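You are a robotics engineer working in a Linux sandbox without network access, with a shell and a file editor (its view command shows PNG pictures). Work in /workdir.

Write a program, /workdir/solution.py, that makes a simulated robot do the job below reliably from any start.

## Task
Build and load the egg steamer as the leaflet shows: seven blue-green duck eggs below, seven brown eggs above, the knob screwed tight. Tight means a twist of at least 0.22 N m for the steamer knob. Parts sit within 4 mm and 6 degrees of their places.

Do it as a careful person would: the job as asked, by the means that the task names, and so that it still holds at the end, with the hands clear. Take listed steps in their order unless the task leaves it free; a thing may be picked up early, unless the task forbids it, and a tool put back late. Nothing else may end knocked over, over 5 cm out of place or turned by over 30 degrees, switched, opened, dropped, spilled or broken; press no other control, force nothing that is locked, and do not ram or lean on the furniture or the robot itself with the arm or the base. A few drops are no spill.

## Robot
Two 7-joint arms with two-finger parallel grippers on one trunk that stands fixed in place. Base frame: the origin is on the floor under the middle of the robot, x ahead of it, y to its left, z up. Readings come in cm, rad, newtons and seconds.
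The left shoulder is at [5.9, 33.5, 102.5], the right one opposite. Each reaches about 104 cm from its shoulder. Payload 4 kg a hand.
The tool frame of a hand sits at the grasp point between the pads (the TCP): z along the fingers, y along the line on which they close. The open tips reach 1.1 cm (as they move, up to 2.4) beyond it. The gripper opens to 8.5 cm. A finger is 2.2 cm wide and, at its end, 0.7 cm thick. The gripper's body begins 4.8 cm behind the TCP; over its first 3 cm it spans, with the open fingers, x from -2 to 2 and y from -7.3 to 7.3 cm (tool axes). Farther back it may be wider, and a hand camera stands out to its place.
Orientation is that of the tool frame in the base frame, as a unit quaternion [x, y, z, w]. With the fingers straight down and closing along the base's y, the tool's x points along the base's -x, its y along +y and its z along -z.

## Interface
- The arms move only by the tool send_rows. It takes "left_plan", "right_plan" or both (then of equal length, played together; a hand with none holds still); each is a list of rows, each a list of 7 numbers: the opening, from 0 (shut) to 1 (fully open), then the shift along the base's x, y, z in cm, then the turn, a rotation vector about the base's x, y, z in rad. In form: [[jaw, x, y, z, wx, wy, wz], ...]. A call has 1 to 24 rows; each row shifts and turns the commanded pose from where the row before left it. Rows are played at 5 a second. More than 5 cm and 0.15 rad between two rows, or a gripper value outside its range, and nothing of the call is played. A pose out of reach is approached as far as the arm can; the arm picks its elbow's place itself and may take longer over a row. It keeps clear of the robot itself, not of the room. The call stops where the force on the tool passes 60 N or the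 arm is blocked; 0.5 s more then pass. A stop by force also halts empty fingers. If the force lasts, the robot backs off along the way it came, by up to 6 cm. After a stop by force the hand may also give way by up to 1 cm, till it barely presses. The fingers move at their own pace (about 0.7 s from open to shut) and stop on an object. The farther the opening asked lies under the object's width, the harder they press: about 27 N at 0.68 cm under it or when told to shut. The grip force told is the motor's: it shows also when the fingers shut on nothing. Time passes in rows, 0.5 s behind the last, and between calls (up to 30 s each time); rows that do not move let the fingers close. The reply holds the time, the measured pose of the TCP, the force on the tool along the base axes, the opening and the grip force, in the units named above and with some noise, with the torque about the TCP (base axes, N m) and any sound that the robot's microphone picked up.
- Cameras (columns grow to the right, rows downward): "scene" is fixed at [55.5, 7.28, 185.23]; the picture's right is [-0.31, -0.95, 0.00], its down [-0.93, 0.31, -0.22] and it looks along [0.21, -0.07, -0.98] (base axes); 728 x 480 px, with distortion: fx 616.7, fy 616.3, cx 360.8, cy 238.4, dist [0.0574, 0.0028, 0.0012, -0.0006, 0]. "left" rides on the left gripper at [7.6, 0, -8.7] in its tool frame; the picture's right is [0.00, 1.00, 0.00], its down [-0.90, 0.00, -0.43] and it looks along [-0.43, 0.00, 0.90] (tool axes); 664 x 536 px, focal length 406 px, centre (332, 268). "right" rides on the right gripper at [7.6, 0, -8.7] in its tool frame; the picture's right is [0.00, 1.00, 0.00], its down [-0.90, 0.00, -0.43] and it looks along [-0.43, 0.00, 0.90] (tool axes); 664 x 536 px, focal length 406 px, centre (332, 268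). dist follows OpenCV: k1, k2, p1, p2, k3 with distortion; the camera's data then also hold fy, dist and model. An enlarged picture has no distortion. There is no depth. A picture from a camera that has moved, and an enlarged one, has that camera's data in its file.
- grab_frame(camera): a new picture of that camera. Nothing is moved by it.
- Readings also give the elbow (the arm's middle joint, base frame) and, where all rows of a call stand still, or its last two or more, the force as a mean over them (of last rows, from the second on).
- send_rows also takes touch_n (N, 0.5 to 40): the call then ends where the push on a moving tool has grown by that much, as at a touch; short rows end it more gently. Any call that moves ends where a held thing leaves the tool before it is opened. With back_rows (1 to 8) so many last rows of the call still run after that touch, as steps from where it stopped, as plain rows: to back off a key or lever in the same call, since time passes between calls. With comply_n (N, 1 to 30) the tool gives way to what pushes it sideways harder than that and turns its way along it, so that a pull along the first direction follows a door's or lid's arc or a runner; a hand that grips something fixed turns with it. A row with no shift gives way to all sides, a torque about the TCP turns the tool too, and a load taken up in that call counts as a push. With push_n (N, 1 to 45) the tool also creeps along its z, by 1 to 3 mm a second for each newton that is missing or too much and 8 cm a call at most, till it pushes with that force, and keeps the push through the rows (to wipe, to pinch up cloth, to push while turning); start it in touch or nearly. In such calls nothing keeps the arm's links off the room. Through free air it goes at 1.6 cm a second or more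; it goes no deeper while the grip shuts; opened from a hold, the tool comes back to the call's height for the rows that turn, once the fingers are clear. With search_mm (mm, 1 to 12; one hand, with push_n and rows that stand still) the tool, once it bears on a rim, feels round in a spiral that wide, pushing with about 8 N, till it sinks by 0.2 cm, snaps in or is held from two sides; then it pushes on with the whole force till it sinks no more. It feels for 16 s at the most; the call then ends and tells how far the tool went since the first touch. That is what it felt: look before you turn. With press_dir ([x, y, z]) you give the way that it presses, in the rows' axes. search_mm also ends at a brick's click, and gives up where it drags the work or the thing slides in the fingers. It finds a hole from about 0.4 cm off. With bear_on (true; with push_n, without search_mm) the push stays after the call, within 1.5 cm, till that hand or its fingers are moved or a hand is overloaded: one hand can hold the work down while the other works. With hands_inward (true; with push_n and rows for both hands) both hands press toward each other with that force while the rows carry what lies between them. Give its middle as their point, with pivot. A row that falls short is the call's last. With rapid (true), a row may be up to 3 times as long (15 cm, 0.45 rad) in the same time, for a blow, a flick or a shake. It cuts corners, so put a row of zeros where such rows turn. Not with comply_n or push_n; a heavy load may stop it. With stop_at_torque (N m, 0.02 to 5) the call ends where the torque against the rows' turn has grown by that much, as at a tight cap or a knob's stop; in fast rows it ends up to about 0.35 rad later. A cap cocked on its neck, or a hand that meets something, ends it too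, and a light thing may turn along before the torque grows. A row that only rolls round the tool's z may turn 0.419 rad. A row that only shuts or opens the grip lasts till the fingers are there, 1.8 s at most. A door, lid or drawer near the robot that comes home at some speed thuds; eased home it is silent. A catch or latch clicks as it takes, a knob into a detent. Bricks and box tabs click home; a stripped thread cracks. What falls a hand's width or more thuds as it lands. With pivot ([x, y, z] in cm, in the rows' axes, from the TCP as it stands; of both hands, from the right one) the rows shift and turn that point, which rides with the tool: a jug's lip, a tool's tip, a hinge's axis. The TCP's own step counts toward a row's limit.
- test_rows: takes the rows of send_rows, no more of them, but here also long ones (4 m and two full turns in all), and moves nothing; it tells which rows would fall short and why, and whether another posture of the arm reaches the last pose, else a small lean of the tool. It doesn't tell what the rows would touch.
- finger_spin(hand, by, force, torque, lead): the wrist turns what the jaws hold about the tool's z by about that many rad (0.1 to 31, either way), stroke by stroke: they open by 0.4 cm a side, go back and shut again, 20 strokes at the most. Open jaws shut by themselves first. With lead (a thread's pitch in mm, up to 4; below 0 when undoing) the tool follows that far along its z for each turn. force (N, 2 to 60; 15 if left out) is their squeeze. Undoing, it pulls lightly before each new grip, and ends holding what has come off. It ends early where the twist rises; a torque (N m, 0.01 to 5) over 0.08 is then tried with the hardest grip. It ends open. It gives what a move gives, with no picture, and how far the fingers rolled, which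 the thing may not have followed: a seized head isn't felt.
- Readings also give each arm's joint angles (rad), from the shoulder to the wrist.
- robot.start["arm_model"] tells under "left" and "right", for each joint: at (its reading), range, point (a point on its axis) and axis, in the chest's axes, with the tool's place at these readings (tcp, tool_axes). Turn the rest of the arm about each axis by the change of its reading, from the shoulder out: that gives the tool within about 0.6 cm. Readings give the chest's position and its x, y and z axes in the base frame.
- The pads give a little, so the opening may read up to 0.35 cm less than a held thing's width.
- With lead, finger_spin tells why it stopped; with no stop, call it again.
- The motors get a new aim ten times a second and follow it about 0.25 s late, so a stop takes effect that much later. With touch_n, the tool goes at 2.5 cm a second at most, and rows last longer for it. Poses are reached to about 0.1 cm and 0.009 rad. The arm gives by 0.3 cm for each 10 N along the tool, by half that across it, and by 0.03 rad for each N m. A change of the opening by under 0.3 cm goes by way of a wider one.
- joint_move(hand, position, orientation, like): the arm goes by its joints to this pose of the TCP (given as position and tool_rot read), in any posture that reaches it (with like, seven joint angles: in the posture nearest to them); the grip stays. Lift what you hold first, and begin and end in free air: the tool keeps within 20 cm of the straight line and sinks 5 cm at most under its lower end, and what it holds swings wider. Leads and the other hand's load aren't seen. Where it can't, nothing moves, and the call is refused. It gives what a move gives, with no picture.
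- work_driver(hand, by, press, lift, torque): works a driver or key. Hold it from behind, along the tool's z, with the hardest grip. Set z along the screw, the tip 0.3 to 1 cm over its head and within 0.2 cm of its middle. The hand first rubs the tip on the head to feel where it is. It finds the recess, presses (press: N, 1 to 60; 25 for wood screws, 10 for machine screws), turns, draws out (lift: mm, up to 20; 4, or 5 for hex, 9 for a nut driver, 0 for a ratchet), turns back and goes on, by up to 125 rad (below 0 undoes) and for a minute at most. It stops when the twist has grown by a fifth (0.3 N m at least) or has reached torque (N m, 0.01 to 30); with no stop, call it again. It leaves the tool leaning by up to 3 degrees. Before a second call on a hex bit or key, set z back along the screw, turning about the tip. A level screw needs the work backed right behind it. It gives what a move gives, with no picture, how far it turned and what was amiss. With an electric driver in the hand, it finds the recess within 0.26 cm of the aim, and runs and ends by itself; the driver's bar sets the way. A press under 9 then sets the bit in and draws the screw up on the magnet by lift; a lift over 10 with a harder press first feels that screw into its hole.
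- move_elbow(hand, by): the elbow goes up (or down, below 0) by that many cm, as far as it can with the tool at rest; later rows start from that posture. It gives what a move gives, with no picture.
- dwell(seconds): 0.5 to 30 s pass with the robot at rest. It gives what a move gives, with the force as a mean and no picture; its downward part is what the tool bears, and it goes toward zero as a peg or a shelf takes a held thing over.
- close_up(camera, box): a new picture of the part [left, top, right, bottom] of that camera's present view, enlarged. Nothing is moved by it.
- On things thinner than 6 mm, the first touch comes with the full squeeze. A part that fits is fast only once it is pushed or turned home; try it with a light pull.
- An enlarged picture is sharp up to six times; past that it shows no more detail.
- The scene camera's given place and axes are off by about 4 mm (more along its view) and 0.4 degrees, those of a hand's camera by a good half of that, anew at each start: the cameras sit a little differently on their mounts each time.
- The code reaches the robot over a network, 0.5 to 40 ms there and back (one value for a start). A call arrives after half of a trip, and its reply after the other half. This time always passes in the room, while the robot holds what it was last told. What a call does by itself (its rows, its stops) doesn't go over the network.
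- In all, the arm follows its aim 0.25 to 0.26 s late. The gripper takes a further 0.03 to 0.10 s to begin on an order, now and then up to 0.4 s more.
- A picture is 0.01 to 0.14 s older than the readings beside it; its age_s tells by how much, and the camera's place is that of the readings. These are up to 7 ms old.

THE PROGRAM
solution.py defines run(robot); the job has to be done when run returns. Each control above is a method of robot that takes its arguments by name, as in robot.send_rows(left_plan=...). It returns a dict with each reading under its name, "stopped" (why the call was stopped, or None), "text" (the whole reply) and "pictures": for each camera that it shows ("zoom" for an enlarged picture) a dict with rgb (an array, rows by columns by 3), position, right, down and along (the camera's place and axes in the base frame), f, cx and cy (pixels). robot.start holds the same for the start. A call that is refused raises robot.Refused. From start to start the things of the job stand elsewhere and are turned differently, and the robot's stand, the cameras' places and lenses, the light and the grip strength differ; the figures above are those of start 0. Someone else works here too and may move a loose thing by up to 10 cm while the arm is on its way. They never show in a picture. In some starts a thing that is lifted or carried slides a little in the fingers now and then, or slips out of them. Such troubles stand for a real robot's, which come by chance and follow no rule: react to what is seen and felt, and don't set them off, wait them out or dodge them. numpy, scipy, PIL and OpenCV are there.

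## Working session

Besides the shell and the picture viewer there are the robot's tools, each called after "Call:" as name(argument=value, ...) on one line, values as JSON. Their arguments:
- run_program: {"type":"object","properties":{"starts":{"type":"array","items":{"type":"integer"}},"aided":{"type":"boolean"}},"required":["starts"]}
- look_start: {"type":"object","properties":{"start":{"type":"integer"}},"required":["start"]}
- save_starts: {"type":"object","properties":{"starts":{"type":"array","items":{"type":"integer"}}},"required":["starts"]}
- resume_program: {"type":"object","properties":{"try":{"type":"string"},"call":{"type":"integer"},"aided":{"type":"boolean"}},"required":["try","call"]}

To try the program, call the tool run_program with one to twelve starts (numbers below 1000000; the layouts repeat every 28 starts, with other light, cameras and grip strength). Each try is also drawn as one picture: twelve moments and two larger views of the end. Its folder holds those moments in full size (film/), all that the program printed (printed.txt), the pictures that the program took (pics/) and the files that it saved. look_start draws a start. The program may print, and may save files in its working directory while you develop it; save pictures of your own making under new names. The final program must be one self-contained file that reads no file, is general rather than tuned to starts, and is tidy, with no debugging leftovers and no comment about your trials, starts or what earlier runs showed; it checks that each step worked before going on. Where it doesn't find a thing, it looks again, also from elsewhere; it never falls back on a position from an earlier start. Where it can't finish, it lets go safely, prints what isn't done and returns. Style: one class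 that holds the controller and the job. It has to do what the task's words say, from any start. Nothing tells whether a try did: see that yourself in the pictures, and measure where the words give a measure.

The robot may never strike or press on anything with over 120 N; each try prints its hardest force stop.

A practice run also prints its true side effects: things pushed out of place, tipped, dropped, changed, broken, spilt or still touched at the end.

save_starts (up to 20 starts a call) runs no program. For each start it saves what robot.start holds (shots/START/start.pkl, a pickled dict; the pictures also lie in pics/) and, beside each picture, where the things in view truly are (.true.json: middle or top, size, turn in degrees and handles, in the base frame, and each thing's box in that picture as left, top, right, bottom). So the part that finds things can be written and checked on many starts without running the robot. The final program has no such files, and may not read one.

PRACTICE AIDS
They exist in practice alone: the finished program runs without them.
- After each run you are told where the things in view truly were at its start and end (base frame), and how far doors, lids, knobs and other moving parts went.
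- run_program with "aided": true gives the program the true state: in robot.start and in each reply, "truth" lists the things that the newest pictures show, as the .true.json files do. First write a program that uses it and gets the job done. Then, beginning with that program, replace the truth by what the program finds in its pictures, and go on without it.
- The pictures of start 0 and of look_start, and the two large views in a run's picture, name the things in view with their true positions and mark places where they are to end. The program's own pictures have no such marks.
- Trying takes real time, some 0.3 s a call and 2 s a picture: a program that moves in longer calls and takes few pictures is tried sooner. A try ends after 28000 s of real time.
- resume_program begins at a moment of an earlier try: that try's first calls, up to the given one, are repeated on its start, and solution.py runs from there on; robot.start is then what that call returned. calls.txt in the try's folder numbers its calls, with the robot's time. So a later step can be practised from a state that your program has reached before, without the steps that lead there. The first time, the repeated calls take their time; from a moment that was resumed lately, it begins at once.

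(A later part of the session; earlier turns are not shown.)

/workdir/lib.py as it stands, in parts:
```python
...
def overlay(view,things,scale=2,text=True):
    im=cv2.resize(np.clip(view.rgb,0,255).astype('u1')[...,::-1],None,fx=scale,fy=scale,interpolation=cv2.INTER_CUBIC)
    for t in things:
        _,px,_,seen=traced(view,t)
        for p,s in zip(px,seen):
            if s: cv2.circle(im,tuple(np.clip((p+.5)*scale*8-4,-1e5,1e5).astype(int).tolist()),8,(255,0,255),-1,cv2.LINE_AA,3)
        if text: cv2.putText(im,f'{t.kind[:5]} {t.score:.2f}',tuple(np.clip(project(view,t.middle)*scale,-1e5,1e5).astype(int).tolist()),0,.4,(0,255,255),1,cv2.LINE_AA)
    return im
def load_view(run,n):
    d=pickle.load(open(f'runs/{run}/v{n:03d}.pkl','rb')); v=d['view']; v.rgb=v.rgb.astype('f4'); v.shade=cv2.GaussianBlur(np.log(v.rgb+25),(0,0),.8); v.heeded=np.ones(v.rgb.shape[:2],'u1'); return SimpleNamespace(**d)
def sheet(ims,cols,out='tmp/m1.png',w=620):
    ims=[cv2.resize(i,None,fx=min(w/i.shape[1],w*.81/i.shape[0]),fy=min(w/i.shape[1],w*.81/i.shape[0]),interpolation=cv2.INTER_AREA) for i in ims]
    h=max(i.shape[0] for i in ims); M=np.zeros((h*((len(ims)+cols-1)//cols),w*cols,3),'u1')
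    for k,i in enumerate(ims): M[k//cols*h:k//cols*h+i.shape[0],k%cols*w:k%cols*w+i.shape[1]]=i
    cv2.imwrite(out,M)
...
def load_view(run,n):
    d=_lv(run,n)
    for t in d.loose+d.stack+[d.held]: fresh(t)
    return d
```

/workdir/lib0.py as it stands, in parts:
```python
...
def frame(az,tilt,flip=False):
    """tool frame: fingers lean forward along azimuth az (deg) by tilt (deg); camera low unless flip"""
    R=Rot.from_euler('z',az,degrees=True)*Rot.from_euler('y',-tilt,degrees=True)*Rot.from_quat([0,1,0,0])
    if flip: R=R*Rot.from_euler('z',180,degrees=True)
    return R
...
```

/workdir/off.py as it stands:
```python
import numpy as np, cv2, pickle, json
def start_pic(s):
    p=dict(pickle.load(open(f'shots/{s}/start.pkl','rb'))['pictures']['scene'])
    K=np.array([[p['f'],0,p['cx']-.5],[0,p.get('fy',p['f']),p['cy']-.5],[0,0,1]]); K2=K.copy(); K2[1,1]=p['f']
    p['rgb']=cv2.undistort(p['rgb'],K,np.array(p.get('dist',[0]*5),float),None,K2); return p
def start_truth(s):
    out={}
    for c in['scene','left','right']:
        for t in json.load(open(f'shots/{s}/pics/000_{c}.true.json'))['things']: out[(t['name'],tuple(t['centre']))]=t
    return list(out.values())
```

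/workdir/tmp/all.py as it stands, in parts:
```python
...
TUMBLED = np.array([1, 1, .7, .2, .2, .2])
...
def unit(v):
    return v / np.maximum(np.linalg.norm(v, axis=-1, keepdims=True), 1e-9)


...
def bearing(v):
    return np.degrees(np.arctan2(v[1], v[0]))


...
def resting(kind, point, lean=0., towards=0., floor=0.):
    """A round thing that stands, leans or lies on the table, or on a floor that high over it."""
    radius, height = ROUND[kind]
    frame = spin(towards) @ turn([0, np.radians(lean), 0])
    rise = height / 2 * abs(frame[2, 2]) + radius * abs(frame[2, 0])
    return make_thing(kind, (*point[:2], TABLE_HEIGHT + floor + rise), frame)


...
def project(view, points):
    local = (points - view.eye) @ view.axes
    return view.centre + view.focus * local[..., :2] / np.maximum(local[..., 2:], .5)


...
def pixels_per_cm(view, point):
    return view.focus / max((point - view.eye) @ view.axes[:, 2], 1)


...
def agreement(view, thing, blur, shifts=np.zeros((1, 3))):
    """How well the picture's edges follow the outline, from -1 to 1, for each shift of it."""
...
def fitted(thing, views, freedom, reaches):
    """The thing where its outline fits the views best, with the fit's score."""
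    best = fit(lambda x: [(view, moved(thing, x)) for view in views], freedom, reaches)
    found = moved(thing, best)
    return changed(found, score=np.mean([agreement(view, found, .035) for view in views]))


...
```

```bash
cd /workdir; for s in 27 83; do echo == $s; ./tr 058_start$s 9 8 260 | head -19; grep "TROUBLE\|NO WAY" runs/058_start$s/log.txt | cut -c1-220|uniq -c; done; grep "^STEP tight" runs/058*/log.txt
```

```text
== 27
 t=340.9 l n=11 [81.1 2.94 86.48] [-51. 46. 3.] F[-0.9, -0.2, -1.7] T[-0.03, 0.01, 0.0] w4.65 q[ 0.4 1. 0.3 1.2 1.8 -0.6 -1.5] e[ 39. 20. 125.] 
 offset -15 cost 1.08
 settled 0.04 cm 0.11 deg
 view 32
 find plate score 0.87 at [91.57 -4.04 78. ] d [0.01 0.01 0. ] turn [ 0.3 -1.57 -0.74]
 hold duck egg [-0.28 0. 1.31] score 0.66 -> d [-0. 0.01 0.09] turn [-0. -0.11 -0. ]
 t=343.9 l n=6 [85.39 0.45 82.77] [-53. 47. 5.] F[-0.4, -0.4, -0.9] T[0.0, -0.01, 0.02] w4.65 q[ 0.4 1.2 0.4 1. 1.8 -0.7 -1.6] e[ 42. 19. 119.] 
 t=346.0 l n=8 [85.29 0.45 80.33] [-53. 47. 5.] F[0.5, -0.8, -0.3] T[0.01, 0.02, 0.0] w4.65 q[ 0.4 1.2 0.3 1. 1.8 -0.6 -1.6] e[ 43. 19. 117.] touch_n: 4 
 t=349.1 l n=10 [83.96 -5.14 80.27] [-11. 47. 5.] F[-0.9, 1.2, -0.3] T[-0.02, -0.02, 0.01] w4.65 q[ 1. 1.5 1.4 0.9 1.8 -0.6 -3.1] e[ 30. -1. 105.] touch_n: 7 [left hand out of reach, approached as fa]
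TROUBLE RuntimeError: the left hand did not get where it was sent last fit duck egg [81.67 2.35 85.36] 0.66 [do_job, do_step, load_egg, move]
 t=350.9 l n=6 [84.06 -5.11 84.32] [-19. 46. 11.] F[1.0, 0.2, -0.7] T[-0.01, 0.0, -0.02] w4.65 q[ 1. 1.4 1.4 0.9 1.8 -0.7 -3. ] e[ 30. -1. 108.] 
 t=355.7 l n=18 [67.29 25.19 82.02] [-32. 48. 0.] F[0.2, 0.1, -0.5] T[0.02, 0.03, 0.0] w4.65 q[ 0.4 0.9 0.8 2. 1.1 -1.1 -0.8] e[ 38. 20. 127.] 
 t=359.1 l n=13 [67.46 24.98 78.92] [-32. 48. 0.] F[1.3, 0.8, 0.0] T[0.03, 0.03, 0.02] w4.65 q[ 0.4 1. 0.8 2. 1. -1.1 -0.8] e[ 40. 20. 124.] touch_n: 3 [STOP 13 e]
 t=360.0 l n=1 [67.45 24.98 78.91] [-32. 48. 0.] F[1.4, -0.7, -0.6] T[0.01, -0.01, 0.01] w5.65 q[ 0.4 1. 0.8 2. 1. -1.1 -0.8] e[ 40. 20. 124.] 
 t=361.7 l n=6 [63.7 27.23 84.41] [-32. 48. 0.] F[0.3, -0.3, 0.4] T[0.0, -0.03, -0.01] w5.65 q[ 0.4 0.9 0.8 2.1 1.1 -1.1 -0.8] e[ 36. 22. 130.] 
 t=362.6 l n=1 [63.69 27.33 84.4 ] [-32. 48. 0.] F[0.1, 0.1, -0.2] T[0.03, -0.05, 0.0] w6.49 q[ 0.4 0.9 0.8 2.1 1.1 -1.1 -0.8] e[ 36. 22. 130.] 
 t=364.3 l n=6 [61.06 28.88 87.07] [-32. 48. 0.] F[-1.0, -0.1, 0.3] T[0.0, -0.03, -0.02] w6.49 q[ 0.4 0.8 0.9 2.2 1.2 -1.1 -0.8] e[ 34. 24. 132.] 
 t=367.2 l n=10 [38.05 43.02 98.05] [ 0. -0. 0.] F[0.1, 0.1, -0.2] T[-0.02, -0.01, 0.0] w6.49 q[ 0.8 0.6 1.7 2. 2.5 -1.3 -2. ] e[ 24. 16. 136.] 
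--
      1 TROUBLE RuntimeError: the left hand did not get where it was sent last fit duck egg [81.67  2.35 85.36] 0.66 ['do_job', 'do_step', 'load_egg', 'move']
      1 TROUBLE RuntimeError: no pose for this step can be reached last fit duck egg [73.73 27.66 77.83] 0.99 ['do_job', 'do_step', 'load_egg', 'go_to_best']
      1 TROUBLE RuntimeError: no pose for this step can be reached last fit duck egg [73.68 27.63 77.83] 0.99 ['do_job', 'do_step', 'load_egg', 'go_to_best']
      1 TROUBLE RuntimeError: no pose for this step can be reached last fit duck egg [73.71 27.63 77.83] 0.98 ['do_job', 'do_step', 'load_egg', 'go_to_best']
      1 TROUBLE RuntimeError: no pose for this step can be reached last fit duck egg [73.83 27.56 77.83] 0.98 ['do_job', 'do_step', 'load_egg', 'go_to_best']
== 83
 t=332.9 l n=5 [67.5 31.21 81.93] [-38. 48. -0.] F[-0.3, -1.0, -1.1] T[0.01, 0.01, -0.02] w4.54 q[ 0.1 0.9 0.6 1.9 1.3 -1. -0.8] e[ 39. 30. 128.] 
 t=336.4 l n=13 [81.34 3.05 86.22] [-49. 48. 0.] F[0.3, 1.1, -0.7] T[0.01, -0.02, 0.0] w4.54 q[ 0.4 1.1 0.5 1.2 1.6 -0.8 -1.5] e[ 39. 18. 123.] 
 offset -15 cost 1.00
 view 29
 find plate score 0.87 at [91.58 -4.08 78.02] d [-0.06 0.01 0.02] turn [ 0.73 -2.89 1.14]
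 hold duck egg [-0.26 0. 1.36] score 0.68 -> d [-0.02 -0. 0.06] turn [-0.05 0.02 -0.05]
 t=339.3 l n=6 [85.09 0.19 82.65] [-51. 49. 4.] F[0.2, 0.4, -0.6] T[-0.01, 0.03, 0.03] w4.54 q[ 0.5 1.2 0.5 1. 1.6 -0.7 -1.5] e[ 41. 16. 118.] 
 t=341.4 l n=8 [85.08 0.22 80.1 ] [-51. 49. 4.] F[-0.3, 0.5, -0.5] T[0.01, -0.01, -0.03] w4.54 q[ 0.5 1.2 0.5 1. 1.5 -0.7 -1.5] e[ 42. 16. 117.] touch_n: 4 
 t=344.9 l n=10 [83.85 -5.18 80.13] [-9. 49. 4.] F[-0.7, 0.4, -0.3] T[0.0, 0.02, 0.01] w4.54 q[ 1. 1.5 1.4 1. 1.7 -0.6 -3. ] e[ 30. -2. 104.] touch_n: 7 [left hand out of reach, approached as fa]
TROUBLE RuntimeError: the left hand did not get where it was sent last fit duck egg [81.92 2.4 85.07] 0.68 [do_job, do_step, load_egg, move]
 t=346.6 l n=6 [83.95 -5.14 84.32] [-17. 48. 10.] F[0.2, 0.1, -0.8] T[-0.01, 0.05, 0.02] w4.54 q[ 1. 1.4 1.4 1. 1.7 -0.7 -3. ] e[ 29. -2. 107.] 
 t=351.7 l n=19 [67.43 31.3 81.84] [-39. 48. 0.] F[0.3, 0.3, -1.2] T[0.01, 0.0, 0.02] w4.54 q[ 0.3 1.1 1. 1.9 1.2 -1.4 -0.9] e[ 41. 22. 122.] 
 t=355.4 l n=13 [67.48 31.27 78.95] [-39. 48. 0.] F[0.2, -1.0, 0.3] T[-0.03, 0.01, 0.01] w4.54 q[ 0.3 1.1 1. 1.9 1.1 -1.4 -0.8] e[ 43. 22. 120.] touch_n: 3 [STOP 13 e]
 t=356.3 l n=1 [67.47 31.28 78.93] [-39. 48. 0.] F[-0.3, 0.5, 0.5] T[-0.02, 0.01, -0.02] w5.61 q[ 0.3 1.1 1. 1.9 1.1 -1.4 -0.8] e[ 43. 22. 120.] 
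 t=358.0 l n=6 [63.98 34.25 84.42] [-39. 48. 0.] F[-0.3, 0.5, 0.0] T[-0.02, 0.01, 0.03] w5.61 q[ 0.3 1. 1. 2. 1.3 -1.4 -0.8] e[ 41. 24. 125.] 
 t=359.0 l n=1 [63.98 34.25 84.43] [-39. 48. 0.] F[0.7, -0.2, -0.8] T[0.0, -0.01, 0.04] w6.4 q[ 0.3 1. 1. 2. 1.3 -1.4 -0.8] e[ 41. 24. 125.] 
 t=360.7 l n=6 [61.57 35.95 87.07] [-38. 48. 0.] F[-0.6, -0.1, -0.1] T[0.0, -0.02, -0.02] w6.4 q[ 0.2 0.9 1.1 2. 1.4 -1.5 -0.8] e[ 40. 25. 127.] 
 t=363.6 l n=11 [38.03 43.24 97.92] [-0. -0. -0.] F[-1.1, -0.1, -0.3] T[-0.01, -0.06, 0.0] w6.4 q[ 0.8 0.8 1.8 2. 2.4 -1.5 -1.9] e[ 28. 13. 132.] 
--
      1 TROUBLE RuntimeError: the left hand did not get where it was sent last fit duck egg [81.92  2.4  85.07] 0.68 ['do_job', 'do_step', 'load_egg', 'move']
      1 TROUBLE RuntimeError: the duck egg is not where it was expected last fit duck egg [84.98 -6.08 78.92] 0.23 ['do_job', 'do_step', 'load_egg', 'find']
      1 TROUBLE RuntimeError: no pose for this step can be reached last fit duck egg [73.69 27.69 77.83] 0.98 ['do_job', 'do_step', 'load_egg', 'go_to_best']
      1 TROUBLE RuntimeError: no pose for this step can be reached last fit duck egg [73.77 27.69 77.83] 0.98 ['do_job', 'do_step', 'load_egg', 'go_to_best']
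      1 TROUBLE RuntimeError: no pose for this step can be reached last fit duck egg [73.69 27.73 77.83] 0.98 ['do_job', 'do_step', 'load_egg', 'go_to_best']
      1 TROUBLE RuntimeError: no pose for this step can be reached last fit duck egg [73.63 27.9  77.83] 0.98 ['do_job', 'do_step', 'load_egg', 'go_to_best']
runs/058_start21/log.txt:STEP tightening 20 t=877.0 wall=558 call=514
runs/058_start49/log.txt:STEP tightening 20 t=1172.1 wall=754 call=666
runs/058_start54/log.txt:STEP tightening 20 t=1636.2 wall=990 call=953
runs/058_start55/log.txt:STEP tightening 20 t=927.5 wall=579 call=523
```

```bash
cd /workdir; echo == 54; grep "TROUBLE\|NO WAY\|^STEP" runs/058_start54/log.txt | cut -c1-200| awk '/NO WAY/{n++; if(n<3)print; next}{if(n)print "  ("n")"; n=0; print}' | head -60; echo == 49;  ./tr 058_start49 12 4 230 | tail -17
```

```text
== 54
STEP short spacer 0 t=722.2 wall=441 call=412
STEP plate 1 t=760.1 wall=462 call=434
STEP duck egg 2 t=800.9 wall=486 call=455
STEP duck egg 3 t=833.6 wall=506 call=474
STEP duck egg 4 t=866.0 wall=528 call=493
STEP duck egg 5 t=899.0 wall=548 call=512
STEP duck egg 6 t=929.1 wall=567 call=531
STEP duck egg 7 t=961.1 wall=587 call=550
STEP duck egg 8 t=991.0 wall=604 call=569
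STEP long spacer 9 t=1019.8 wall=620 call=590
STEP plate 10 t=1065.2 wall=647 call=613
STEP hen egg 11 t=1103.9 wall=676 call=635
STEP hen egg 12 t=1133.6 wall=696 call=654
STEP hen egg 13 t=1163.9 wall=716 call=673
STEP hen egg 14 t=1193.5 wall=737 call=692
STEP hen egg 15 t=1223.1 wall=755 call=711
STEP hen egg 16 t=1252.6 wall=772 call=730
STEP hen egg 17 t=1281.5 wall=789 call=749
STEP sleeve 18 t=1318.2 wall=809 call=775
STEP knob 19 t=1354.7 wall=831 call=797
TROUBLE RuntimeError: no pose for this step can be reached last fit rod [86.51 -3.27 83.12] 0.85 ['do_job', 'do_step', 'start_knob', 'take_part', 'move_aside', 'pick', 'go_to_best']
STEP knob 19 t=1511.8 wall=913 call=883
TROUBLE RuntimeError: no pose for this step can be reached last fit knob [ 69.88 -16.37  76.07] 0.57 ['do_job', 'do_step', 'start_knob', 'take_part', 'move_aside', 'pick', 'go_to_best']
STEP knob 19 t=1556.1 wall=940 call=907
TROUBLE RuntimeError: no pose for this step can be reached last fit knob [ 69.89 -16.33  76.07] 0.53 ['do_job', 'do_step', 'start_knob', 'take_part', 'move_aside', 'pick', 'go_to_best']
STEP knob 19 t=1599.7 wall=966 call=931
STEP tightening 20 t=1636.2 wall=990 call=953
== 49
 settled 0.04 cm 0.19 deg
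 view 64
 hold plate [-0.69 0. 2.07] score 0.33 -> d [0. 0. 0.] turn [0. 0. 0.]
 view 65
 find rod score 0.63 at [85.74 5.85 83.12] d [ 0.03 0.1 -0. ] turn [ 0. -0. -0.]
 t=687.0 r n=10 [84.71 5.25 95.73] [26. 52. 0.] F[-0.4, 0.3, -2.2] T[-0.03, 0.03, 0.0] w2.4 q[ 0.5 0.9 0.2 1. -0.4 0.3 0.3] e[ 36. -16. 127.] 
 t=688.1 r n=16 [84.73 5.27 95.73] [26. 52. 0.] F[-0.2, -0.8, 1.6] T[-0.03, -0.03, 0.04] w2.4 q[ 0.5 0.9 0.2 1. -0.4 0.3 0.3] e[ 36. -17. 127.] touch_n: 2.5 [STOP 3 ce]
 t=697.3 r n=3 [84.51 5.23 88. ] [26. 51. -0.] F[0.5, -0.1, 1.1] T[0.03, -0.02, 0.01] w2.4 q[ 0.5 1. 0.1 1.1 -0.4 0.2 0.3] e[ 38. -16. 124.] push_n: 4, search_mm: 3, press_dir: [0, 0, -1] [the right tool went since the first touch
 t=698.2 r n=2 [84.54 5.24 87.99] [26. 51. -0.] F[-0.9, -0.4, 3.1] T[0.04, -0.04, 0.0] w2.4 q[ 0.5 1. 0.1 1.1 -0.4 0.2 0.3] e[ 38. -16. 124.] touch_n: 7, comply_n: 1.2 
 t=699.8 r n=11 [84.51 5.23 87.97] [26. 51. -0.] F[-0.2, 0.7, 1.2] T[0.02, 0.0, 0.01] w2.4 q[ 0.5 1. 0.1 1.1 -0.4 0.1 0.3] e[ 38. -16. 124.] touch_n: 3.5 [STOP 6 ce]
 t=701.3 r n=11 [84.54 5.22 87.98] [27. 51. -1.] F[-0.2, -0.8, 0.8] T[0.02, -0.02, 0.0] w2.4 q[ 0.5 1. 0.1 1.1 -0.4 0.2 0.3] e[ 38. -16. 124.] touch_n: 3.5 [STOP 5 ce]
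 t=702.9 r n=11 [84.53 5.22 87.97] [26. 51. -1.] F[-0.2, 0.8, 2.3] T[0.07, 0.0, 0.02] w2.4 q[ 0.5 1. 0.1 1.1 -0.4 0.1 0.3] e[ 38. -16. 123.] touch_n: 3.5 [STOP 5 ce]
TROUBLE RuntimeError: the plate does not reach its seat last fit rod [85.74 5.85 83.12] 0.63 [do_job, do_step, thread]
 t=705.8 r n=12 [84.45 5.16 97. ] [26. 51. -0.] F[0.5, -0.5, -1.6] T[0.0, 0.02, -0.02] w2.4 q[ 0.5 0.9 0.2 1. -0.4 0.3 0.3] e[ 36. -17. 128.] 
 t=709.8 r n=12 [ 91.68 -22.35 79.96] [ 8. 52. -0.] F[0.1, 0.4, -2.7] T[0.0, 0.02, 0.05] w2.4 q[ 0.1 1.1 -0. 1.1 -0.3 -0. 0.4] e[ 44. -30. 120.] 
 t=712.6 r n=13 [ 91.66 -22.43 77.46] [ 7. 52. 0.] F[0.3, 0.4, -0.8] T[0.01, -0.08, 0.02] w2.4 q[ 0.1 1.2 -0.1 1.1 -0.3 -0.1 0.4] e[ 45. -30. 118.] touch_n: 3 [STOP 11 c]
 t=713.5 r n=1 [ 91.66 -22.43 77.45] [ 7. 52. 0.] F[-0.1, -0.1, -0.5] T[0.0, 0.02, 0.0] w3.49 q[ 0.1 1.2 -0.1 1.1 -0.3 -0.1 0.4] e[ 45. -30. 118.] 
```

```bash
cd /workdir; grep "view \|speck\|  read\|  tri\|S knob\|S board\|S sleeve\|^STEP knob\|^survey" runs/058_start54/log.txt | awk '/view/{v=$2; next}{print v, $0}' | sed "s/'//g; s/array//; s/  */ /g" | cut -c1-170 | awk 'NR<=45 || /knob/' | head -90
```

```text
2 survey {left: np.float64(65.5), right: np.float64(78.0)} {left: ([0., 0., 0., 0., 0., 0.]), right: array([0., 0., 0., 0., 0., 0.])}
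2 S board [68.12 -6.34 74.4 ] yaw 84 lean 0.0 score 0.83
11 speck unknown [ 70. -16.5 77.15] [(knob, 0.0, 75.5, 0.59), (knob, 90.0, 76.1, 0.54), (knob, 25.0, 76.1, 0.51), (short spacer, 90.0, 75.2, 0.36)]
12 tri knob 0.0 0.59 -> [ 70.54 -16.89 75.15] lean 0.0 score 0.44
12 tri knob 90.0 0.54 -> [ 70.27 -16.73 75.32] lean 83.9 score 0.35
12 tri knob 25.0 0.51 -> [ 70.63 -17.02 74.7 ] lean 7.7 score 0.46
12 tri short spacer 90.0 0.36 -> [ 72.11 -19.26 75.74] lean 90.0 score 0.25
12 tri short spacer 25.0 0.36 -> [ 70.79 -16.04 75.36] lean 20.3 score 0.26
12 read [ 70. -16.5 77.15] []
13 speck unknown [60.25 -5.5 77.15] [(sleeve, 0.0, 76.5, 0.95), (short spacer, 90.0, 75.2, 0.58), (sleeve, 25.0, 76.8, 0.56), (long spacer, 0.0, 77.1, 0.53)]
14 tri sleeve 0.0 0.95 -> [59.77 -4.63 76.23] lean 0.0 score 0.94
14 tri short spacer 90.0 0.58 -> [59.62 -4.7 75.74] lean 90.0 score 0.30
14 tri sleeve 25.0 0.56 -> [60.15 -4.66 76.17] lean 9.2 score 0.62
14 tri long spacer 0.0 0.53 -> [59.64 -4.62 76. ] lean 3.3 score 0.49
14 tri short spacer 25.0 0.47 -> [59.53 -4.58 74.43] lean 32.4 score 0.27
14 read [60.25 -5.5 77.15] [(sleeve, ([59.77, -4.63, 76.23]), 0.0, 0.94)]
15 speck unknown [ 60.75 -14.75 77.15] [(long spacer, 0.0, 77.0, 0.79), (short spacer, 90.0, 75.2, 0.58), (short spacer, 25.0, 75.7, 0.48), (long spacer, 25.0, 77.2, 0.45
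16 tri long spacer 0.0 0.79 -> [ 59.91 -12.74 76.75] lean 0.0 score 0.80
16 tri short spacer 90.0 0.58 -> [ 61.99 -13.21 75.74] lean 90.0 score 0.23
16 tri short spacer 25.0 0.48 -> [ 60.48 -12.92 77.83] lean 7.8 score 0.40
16 tri long spacer 25.0 0.45 -> [ 60.43 -12.88 76.66] lean 11.0 score 0.51
16 read [ 60.75 -14.75 77.15] [(long spacer, ([ 59.91, -12.74, 76.75]), 0.0, 0.8)]
17 speck unknown [69.75 -6.5 77.15] [(short spacer, 0.0, 75.4, 0.79), (short spacer, 90.0, 75.2, 0.43), (short spacer, 25.0, 75.7, 0.39)]
18 tri short spacer 0.0 0.79 -> [69.5 -6.15 75.9 ] lean 0.0 score 0.82
18 tri short spacer 90.0 0.43 -> [69.59 -6.07 75.74] lean 90.0 score 0.32
18 tri short spacer 25.0 0.39 -> [69.5 -6.15 75.9 ] lean 0.0 score 0.81
18 read [69.75 -6.5 77.15] [(short spacer, ([69.5 , -6.15, 75.9 ]), 0.0, 0.82)]
19 speck foot [86.57 -3.24 74.7 ] [(knob, 90.0, 76.1, 0.37)]
20 tri knob 90.0 0.37 -> [87.71 -3.31 75.77] lean 90.0 score 0.22
20 read [86.57 -3.24 74.7 ] []
21 speck plate [89.5 23.13 75. ] [(knob, 90.0, 76.1, 0.64), (knob, 0.0, 75.5, 0.59), (knob, 25.0, 76.1, 0.59)]
22 tri knob 90.0 0.64 -> [93.3 28.72 74.92] lean 80.5 score 0.47
22 tri knob 0.0 0.59 -> [95.94 23.68 73.82] lean 6.2 score 0.51
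22 tri knob 25.0 0.59 -> [83.61 19.73 73.86] lean 19.1 score 0.63
22 read [89.5 23.13 75. ] []
23 speck plate [ 87.69 -34.16 75. ] [(knob, 0.0, 75.5, 0.63), (knob, 90.0, 76.1, 0.6), (knob, 25.0, 76.1, 0.57)]
24 tri knob 0.0 0.63 -> [ 81.41 -30.33 74.5 ] lean 8.2 score 0.35
24 tri knob 90.0 0.60 -> [ 91.53 -39.91 74.64] lean 87.4 score 0.31
24 tri knob 25.0 0.57 -> [ 86.64 -27.53 73.84] lean 25.0 score 0.45
24 read [ 87.69 -34.16 75. ] []
26 speck unknown [ 70.25 -16.75 77.15] [(knob, 25.0, 76.1, 0.53), (knob, 90.0, 76.1, 0.49), (knob, 0.0, 75.5, 0.45)]
27 tri knob 25.0 0.53 -> [ 70.39 -17. 75.15] lean 0.0 score 0.43
27 tri knob 90.0 0.49 -> [ 71.08 -16.56 74.69] lean 88.8 score 0.34
27 tri knob 0.0 0.45 -> [ 70.86 -16.75 74.51] lean 12.7 score 0.46
27 read [ 70.25 -16.75 77.15] []
28 speck foot [86.57 -3.24 74.7 ] [(knob, 90.0, 76.1, 0.38)]
29 tri knob 90.0 0.38 -> [87.71 -3.3 75.77] lean 90.0 score 0.22
30 speck plate [89.5 23.13 75. ] [(knob, 90.0, 76.1, 0.65), (knob, 25.0, 76.1, 0.59), (knob, 0.0, 75.5, 0.58)]
31 tri knob 90.0 0.65 -> [93.2 28.7 75.05] lean 81.3 score 0.47
31 tri knob 25.0 0.59 -> [83.62 19.79 74.16] lean 24.9 score 0.67
31 tri knob 0.0 0.58 -> [83.58 19.75 73.68] lean 11.3 score 0.64
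32 speck plate [ 87.69 -34.16 75. ] [(knob, 0.0, 75.5, 0.59), (knob, 25.0, 76.1, 0.57), (knob, 90.0, 76.1, 0.57)]
33 tri knob 0.0 0.59 -> [ 81.45 -30.34 74.48] lean 8.6 score 0.34
33 tri knob 25.0 0.57 -> [ 86.61 -27.31 74.08] lean 22.9 score 0.35
33 tri knob 90.0 0.57 -> [ 91.52 -39.89 74.67] lean 87.3 score 0.30
37 speck plate [89.57 23.14 75. ] [(knob, 90.0, 76.1, 0.63), (knob, 0.0, 75.5, 0.59), (knob, 25.0, 76.1, 0.55)]
38 tri knob 90.0 0.63 -> [96.43 23.69 74.62] lean 84.0 score 0.44
38 tri knob 0.0 0.59 -> [83.41 19.54 74.21] lean 10.9 score 0.43
38 tri knob 25.0 0.55 -> [88.49 16.33 74. ] lean 24.1 score 0.54
39 speck plate [ 87.69 -34.16 75. ] [(knob, 90.0, 76.1, 0.6), (knob, 0.0, 75.5, 0.59), (knob, 25.0, 76.1, 0.58)]
40 tri knob 90.0 0.60 -> [ 94.66 -34.92 74.45] lean 84.9 score 0.37
40 tri knob 0.0 0.59 -> [ 81.47 -30.39 74.34] lean 9.3 score 0.42
40 tri knob 25.0 0.58 -> [ 86.65 -27.34 73.79] lean 16.6 score 0.55
42 speck unknown [ 70.25 -17. 77.15] [(knob, 25.0, 76.1, 0.51), (knob, 0.0, 75.4, 0.46), (knob, 90.0, 76.1, 0.45)]
43 tri knob 25.0 0.51 -> [ 70.43 -16.89 75.15] lean 0.0 score 0.43
43 tri knob 0.0 0.46 -> [ 70.42 -16.91 75.15] lean 0.0 score 0.42
43 tri knob 90.0 0.45 -> [ 71.07 -16.56 74.69] lean 88.9 score 0.34
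44 speck foot [86.57 -3.24 74.7 ] [(knob, 90.0, 76.1, 0.35)]
45 tri knob 90.0 0.35 -> [87.7 -3.31 75.77] lean 90.0 score 0.22
46 speck plate [89.57 23.14 75. ] [(knob, 90.0, 76.1, 0.63), (knob, 25.0, 76.1, 0.58), (knob, 0.0, 75.5, 0.58)]
47 tri knob 90.0 0.63 -> [93.27 28.68 74.96] lean 80.4 score 0.47
47 tri knob 25.0 0.58 -> [83.58 19.72 73.82] lean 16.1 score 0.63
47 tri knob 0.0 0.58 -> [83.54 19.76 73.72] lean 11.9 score 0.58
48 speck plate [ 87.67 -34.14 75. ] [(knob, 0.0, 75.5, 0.63), (knob, 25.0, 76.1, 0.57), (knob, 90.0, 76.1, 0.57)]
49 tri knob 0.0 0.63 -> [ 81.43 -30.35 74.48] lean 8.9 score 0.35
49 tri knob 25.0 0.57 -> [ 86.76 -27.55 73.99] lean 30.0 score 0.36
49 tri knob 90.0 0.57 -> [ 94.56 -34.77 74.64] lean 85.0 score 0.33
51 speck foot [86.57 -3.24 74.7 ] [(knob, 90.0, 76.1, 0.36)]
52 tri knob 90.0 0.36 -> [87.71 -3.28 75.77] lean 90.0 score 0.22
53 speck plate [89.57 23.14 75. ] [(knob, 90.0, 76.1, 0.64), (knob, 0.0, 75.5, 0.58), (knob, 25.0, 76.1, 0.58)]
54 tri knob 90.0 0.64 -> [93.27 28.7 74.93] lean 80.6 score 0.46
54 tri knob 0.0 0.58 -> [93.03 18.44 74.5 ] lean 4.7 score 0.29
54 tri knob 25.0 0.58 -> [83.58 19.74 73.87] lean 18.8 score 0.63
55 speck plate [ 87.67 -34.14 75. ] [(knob, 0.0, 75.5, 0.65), (knob, 90.0, 76.1, 0.6), (knob, 25.0, 76.1, 0.58)]
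56 tri knob 0.0 0.65 -> [ 81.46 -30.32 74.44] lean 8.7 score 0.33
56 tri knob 90.0 0.60 -> [ 94.58 -34.8 74.6 ] lean 85.7 score 0.32
56 tri knob 25.0 0.58 -> [ 86.76 -27.35 73.82] lean 22.7 score 0.39
58 speck unknown [ 70.5 -17. 77.15] [(knob, 25.0, 76.1, 0.56), (knob, 90.0, 76.1, 0.48), (knob, 0.0, 75.4, 0.47)]
59 tri knob 25.0 0.56 -> [ 70.44 -16.96 75.15] lean 0.0 score 0.41
59 tri knob 90.0 0.48 -> [ 71.06 -16.56 74.7 ] lean 86.7 score 0.33
```

```bash
cd /workdir; ./py tmp/t_v.py 3 058_start54:11,12,26,27,42,43; grep "S knob\|find knob" runs/058_start54/log.txt; cat tmp/t_v.py
```

```text
    S knob [ 70.63 -16.92  74.94] yaw 154 lean 32.5 score 0.52
    S knob [ 70.6  -16.91  75.02] yaw 154 lean 34.8 score 0.52
    S knob [ 70.74 -16.88  75.01] yaw 1 lean 16.4 score 0.51
    S knob [ 70.61 -16.86  75.15] yaw -157 lean 0.0 score 0.51
    find knob score 0.54 at [ 70.54 -16.9   75.15] d [-0.07 -0.04  0.  ] turn [-0. -0. -4.]
    find knob score 0.51 at [86.82 -3.3  92.86] d [-0.05 -0.43  0.  ] turn [ 0. -0.  0.]
    find knob score 0.83 at [86.64 -3.33 92.1 ] d [-0.19 -0.02 -0.  ] turn [-0.  0.  0.]
from lib import *
import sys
ims=[]
for a in sys.argv[2:]:
    run,ns=a.split(':')
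    for n in ns.split(','):
        d=load_view(run,int(n)); ims.append(overlay(d.view,[t for t in d.loose+d.stack+([in_room(d.held,d.pose)] if d.held else []) if t.kind!='unknown'],1,False))
sheet(ims,int(sys.argv[1]))
```

View /workdir/tmp/m1.png

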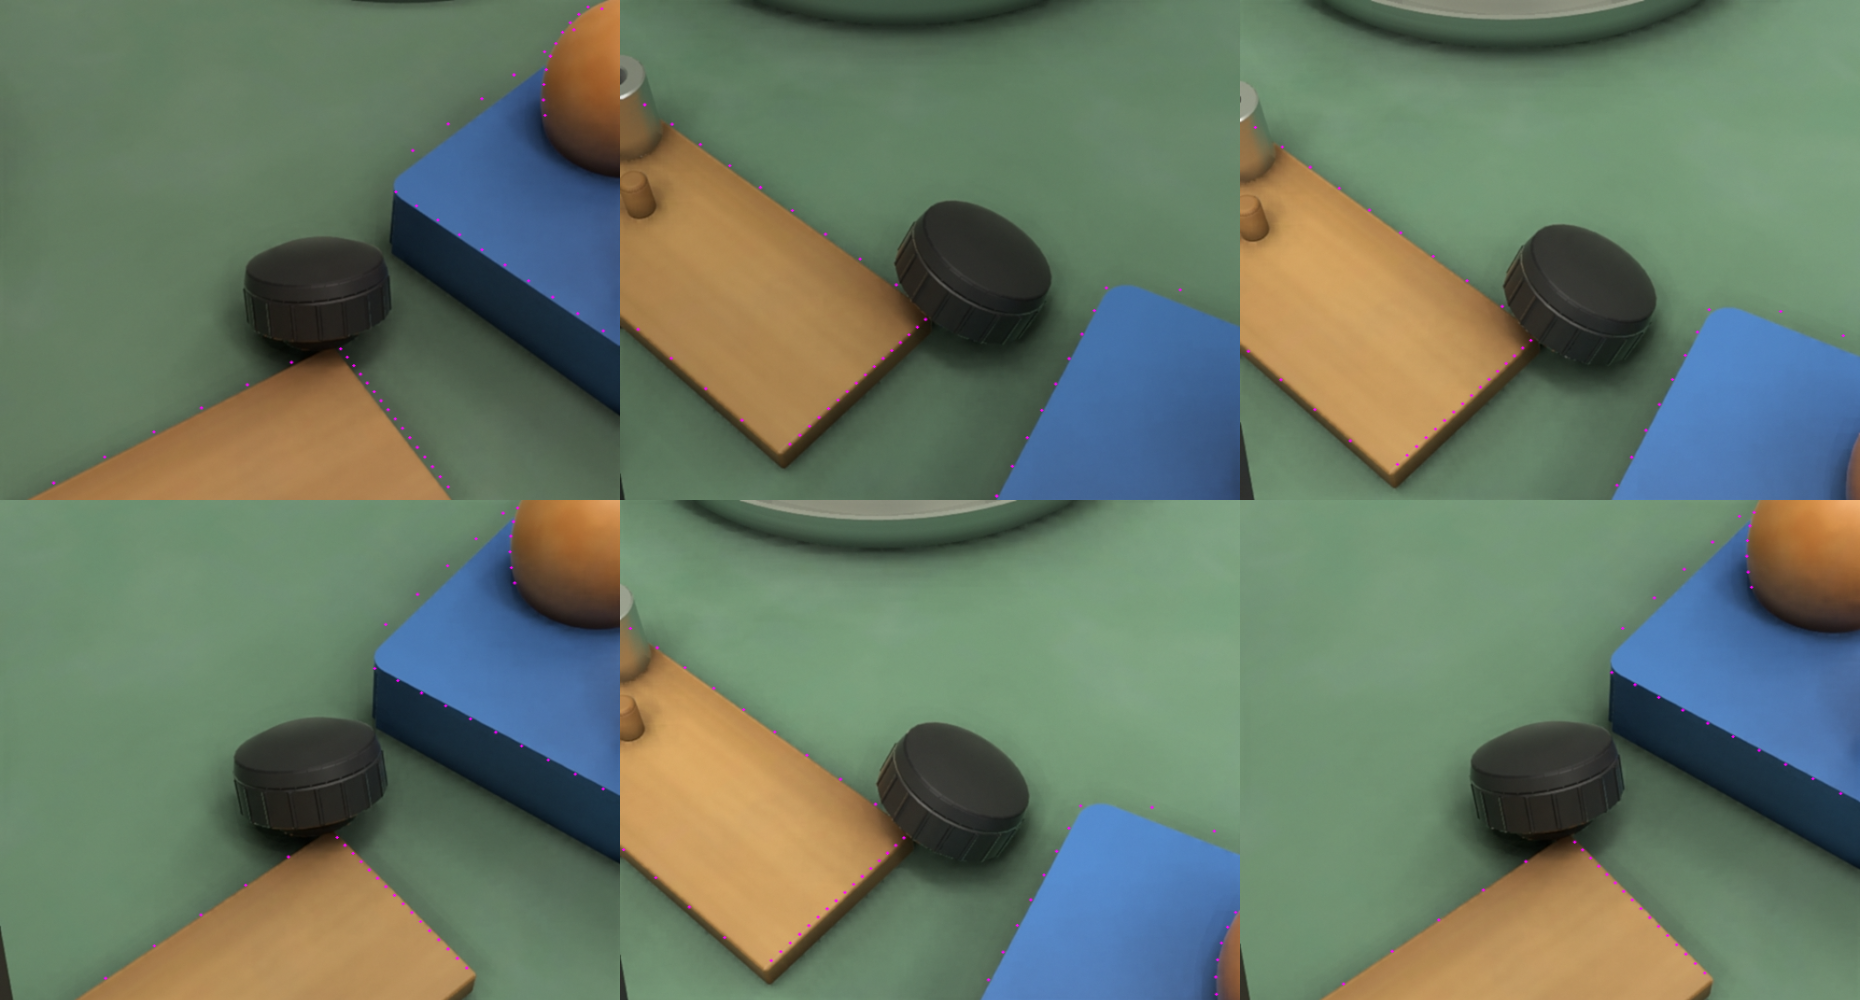

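```bash
cd /workdir; cat > tmp/t.py <<'EOF'
from lib import *
V=[load_view('058_start54',n).view for n in (11,12,26,27,42,43)]
res=[]
for lean in (10,20,30):
  for az in range(0,360,45):
    t=resting('knob',(70.5,-16.9),lean,az); t.middle[2]=75.3
    f=fitted(t,V,TUMBLED,[.5,.4,.3,.2,.15,.1]); res.append(f)
res.sort(key=lambda f:-f.score)
for f in res[:8]: print(f.middle,np.degrees(np.arccos(f.frame[2,2])).round(),bearing(f.frame[:,2]).round(),round(f.score,2),[round(agreement(v,f,.035)[0],2) for v in V])
ims=[]
for v in V:
    im=overlay(v,[res[0]],2,False); c=(project(v,res[0].middle)*2).astype(int); r=int(pixels_per_cm(v,res[0].middle)*2*2.8); ims.append(im[c[1]-int(.8*r):c[1]+int(.8*r),c[0]-r:c[0]+r])
    print(unit(v.eye-res[0].middle)@res[0].frame[:,2])
sheet(ims,3)
EOF
./py tmp/t.py
```

```text
[ 70.51 -16.92  75.35] 21.0 -33.0 0.62 [np.float64(0.53), np.float64(0.65), np.float64(0.65), np.float64(0.6), np.float64(0.65), np.float64(0.62)]
[ 70.5  -16.92  75.36] 21.0 -33.0 0.61 [np.float64(0.53), np.float64(0.64), np.float64(0.64), np.float64(0.61), np.float64(0.64), np.float64(0.62)]
[ 70.51 -16.92  75.35] 21.0 -33.0 0.61 [np.float64(0.53), np.float64(0.64), np.float64(0.64), np.float64(0.6), np.float64(0.65), np.float64(0.62)]
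[ 70.47 -16.94  75.39] 22.0 -37.0 0.61 [np.float64(0.46), np.float64(0.67), np.float64(0.67), np.float64(0.62), np.float64(0.65), np.float64(0.56)]
[ 70.47 -16.94  75.39] 22.0 -37.0 0.6 [np.float64(0.46), np.float64(0.67), np.float64(0.67), np.float64(0.62), np.float64(0.65), np.float64(0.57)]
[ 70.51 -16.92  75.34] 21.0 -30.0 0.6 [np.float64(0.54), np.float64(0.61), np.float64(0.62), np.float64(0.59), np.float64(0.65), np.float64(0.6)]
[ 70.47 -16.94  75.39] 22.0 -36.0 0.6 [np.float64(0.43), np.float64(0.66), np.float64(0.67), np.float64(0.62), np.float64(0.64), np.float64(0.56)]
[ 70.47 -16.94  75.39] 22.0 -36.0 0.6 [np.float64(0.41), np.float64(0.67), np.float64(0.65), np.float64(0.63), np.float64(0.65), np.float64(0.56)]
0.5010337658464182
0.6437178292320743
0.6562583836655915
0.5086900577387411
0.6541592026941068
0.5151670500451456
```

View /workdir/tmp/m1.png

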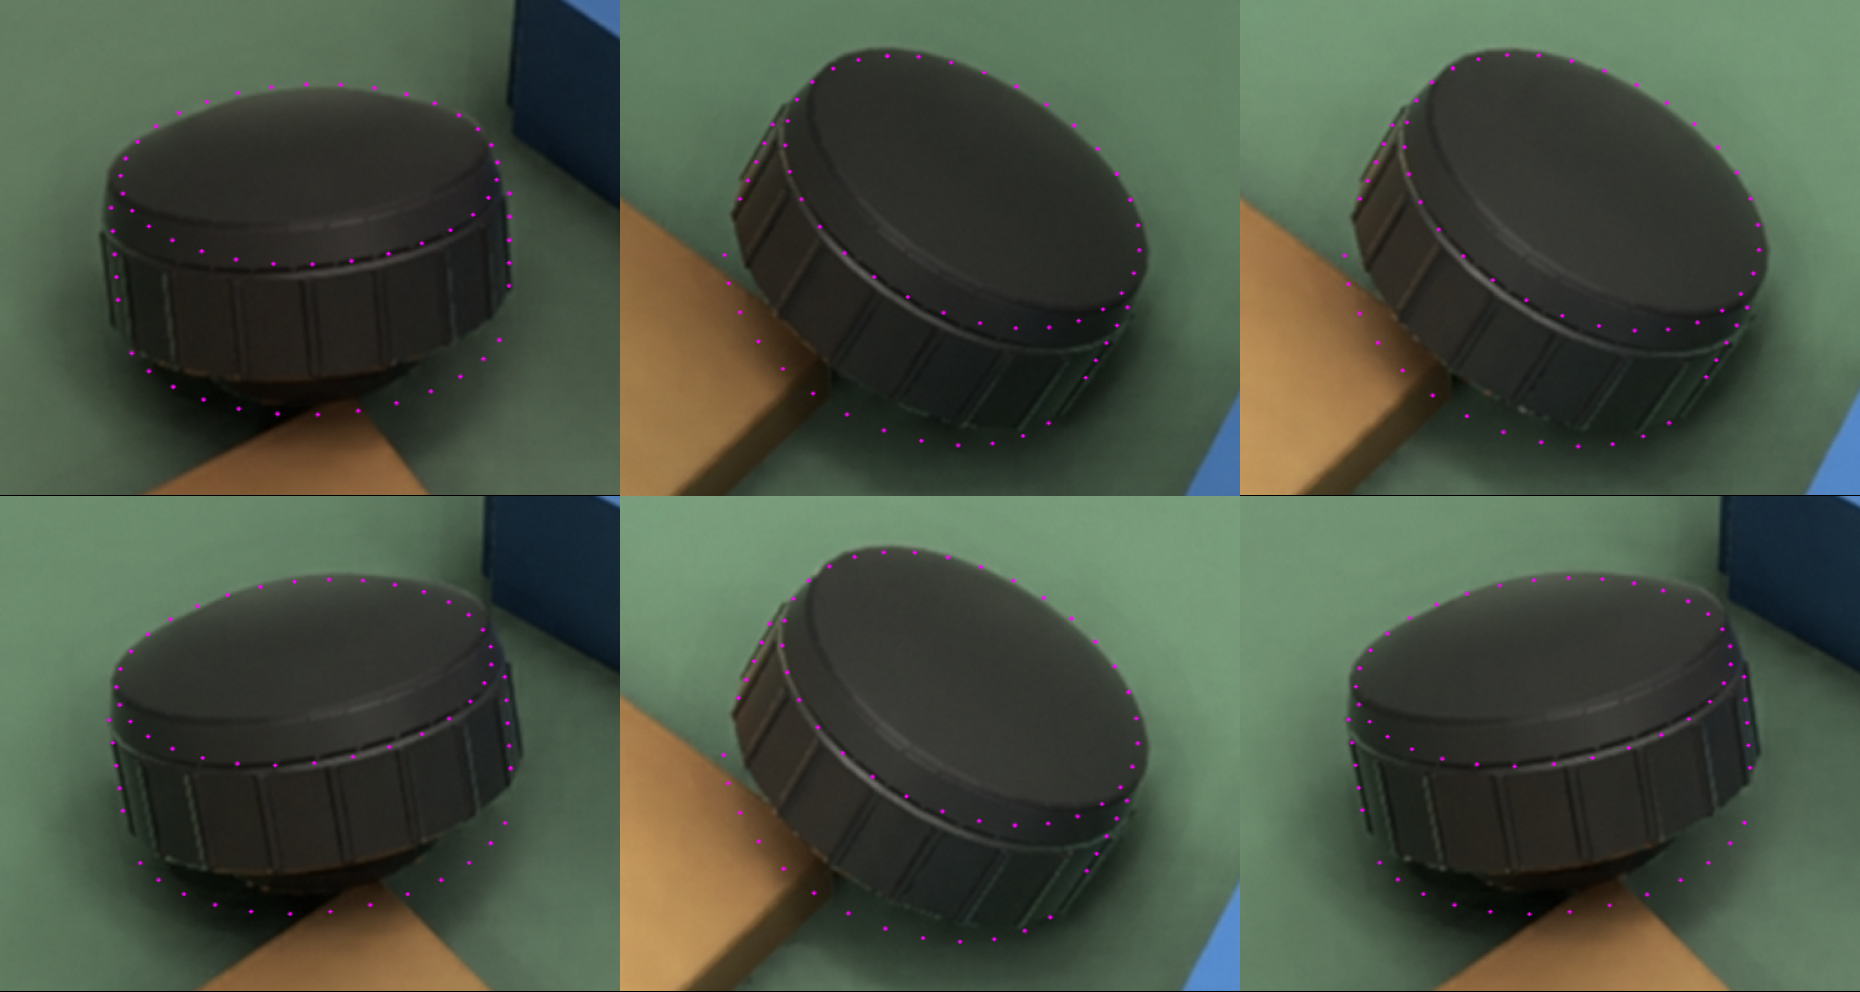

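```bash
cd /workdir; sed -i 's/for lean in (10,20,30):/for lean in (26,30,34,38):/; s/for az in range(0,360,45):/for az,z in product((-40,-30,-20),(75.3,75.45,75.6)):/; s/t.middle\[2\]=75.3$/t.middle[2]=z/; s/\[.5,.4,.3,.2,.15,.1\]/[.2,.15,.15,.1,.1]/' tmp/t.py; ./py tmp/t.py | sed 's/np.float64//g'
```

```text
[ 70.56 -16.98  75.48] 31.0 -28.0 0.64 [(0.52), (0.66), (0.67), (0.66), (0.68), (0.65)]
[ 70.56 -16.98  75.48] 31.0 -28.0 0.64 [(0.52), (0.65), (0.68), (0.66), (0.68), (0.65)]
[ 70.56 -16.98  75.48] 31.0 -28.0 0.64 [(0.52), (0.65), (0.67), (0.66), (0.68), (0.65)]
[ 70.55 -16.99  75.49] 31.0 -28.0 0.64 [(0.49), (0.66), (0.68), (0.67), (0.68), (0.66)]
[ 70.56 -16.98  75.48] 31.0 -28.0 0.64 [(0.52), (0.65), (0.68), (0.65), (0.67), (0.65)]
[ 70.56 -16.98  75.48] 31.0 -28.0 0.64 [(0.52), (0.65), (0.68), (0.66), (0.67), (0.65)]
[ 70.57 -16.98  75.48] 31.0 -28.0 0.64 [(0.52), (0.66), (0.68), (0.66), (0.67), (0.62)]
[ 70.56 -16.98  75.48] 31.0 -28.0 0.64 [(0.52), (0.65), (0.67), (0.65), (0.67), (0.65)]
0.3456422662554945
0.5158853967832596
0.5300021423906396
0.35692650454807506
0.528719772045553
0.3640950112782329
```

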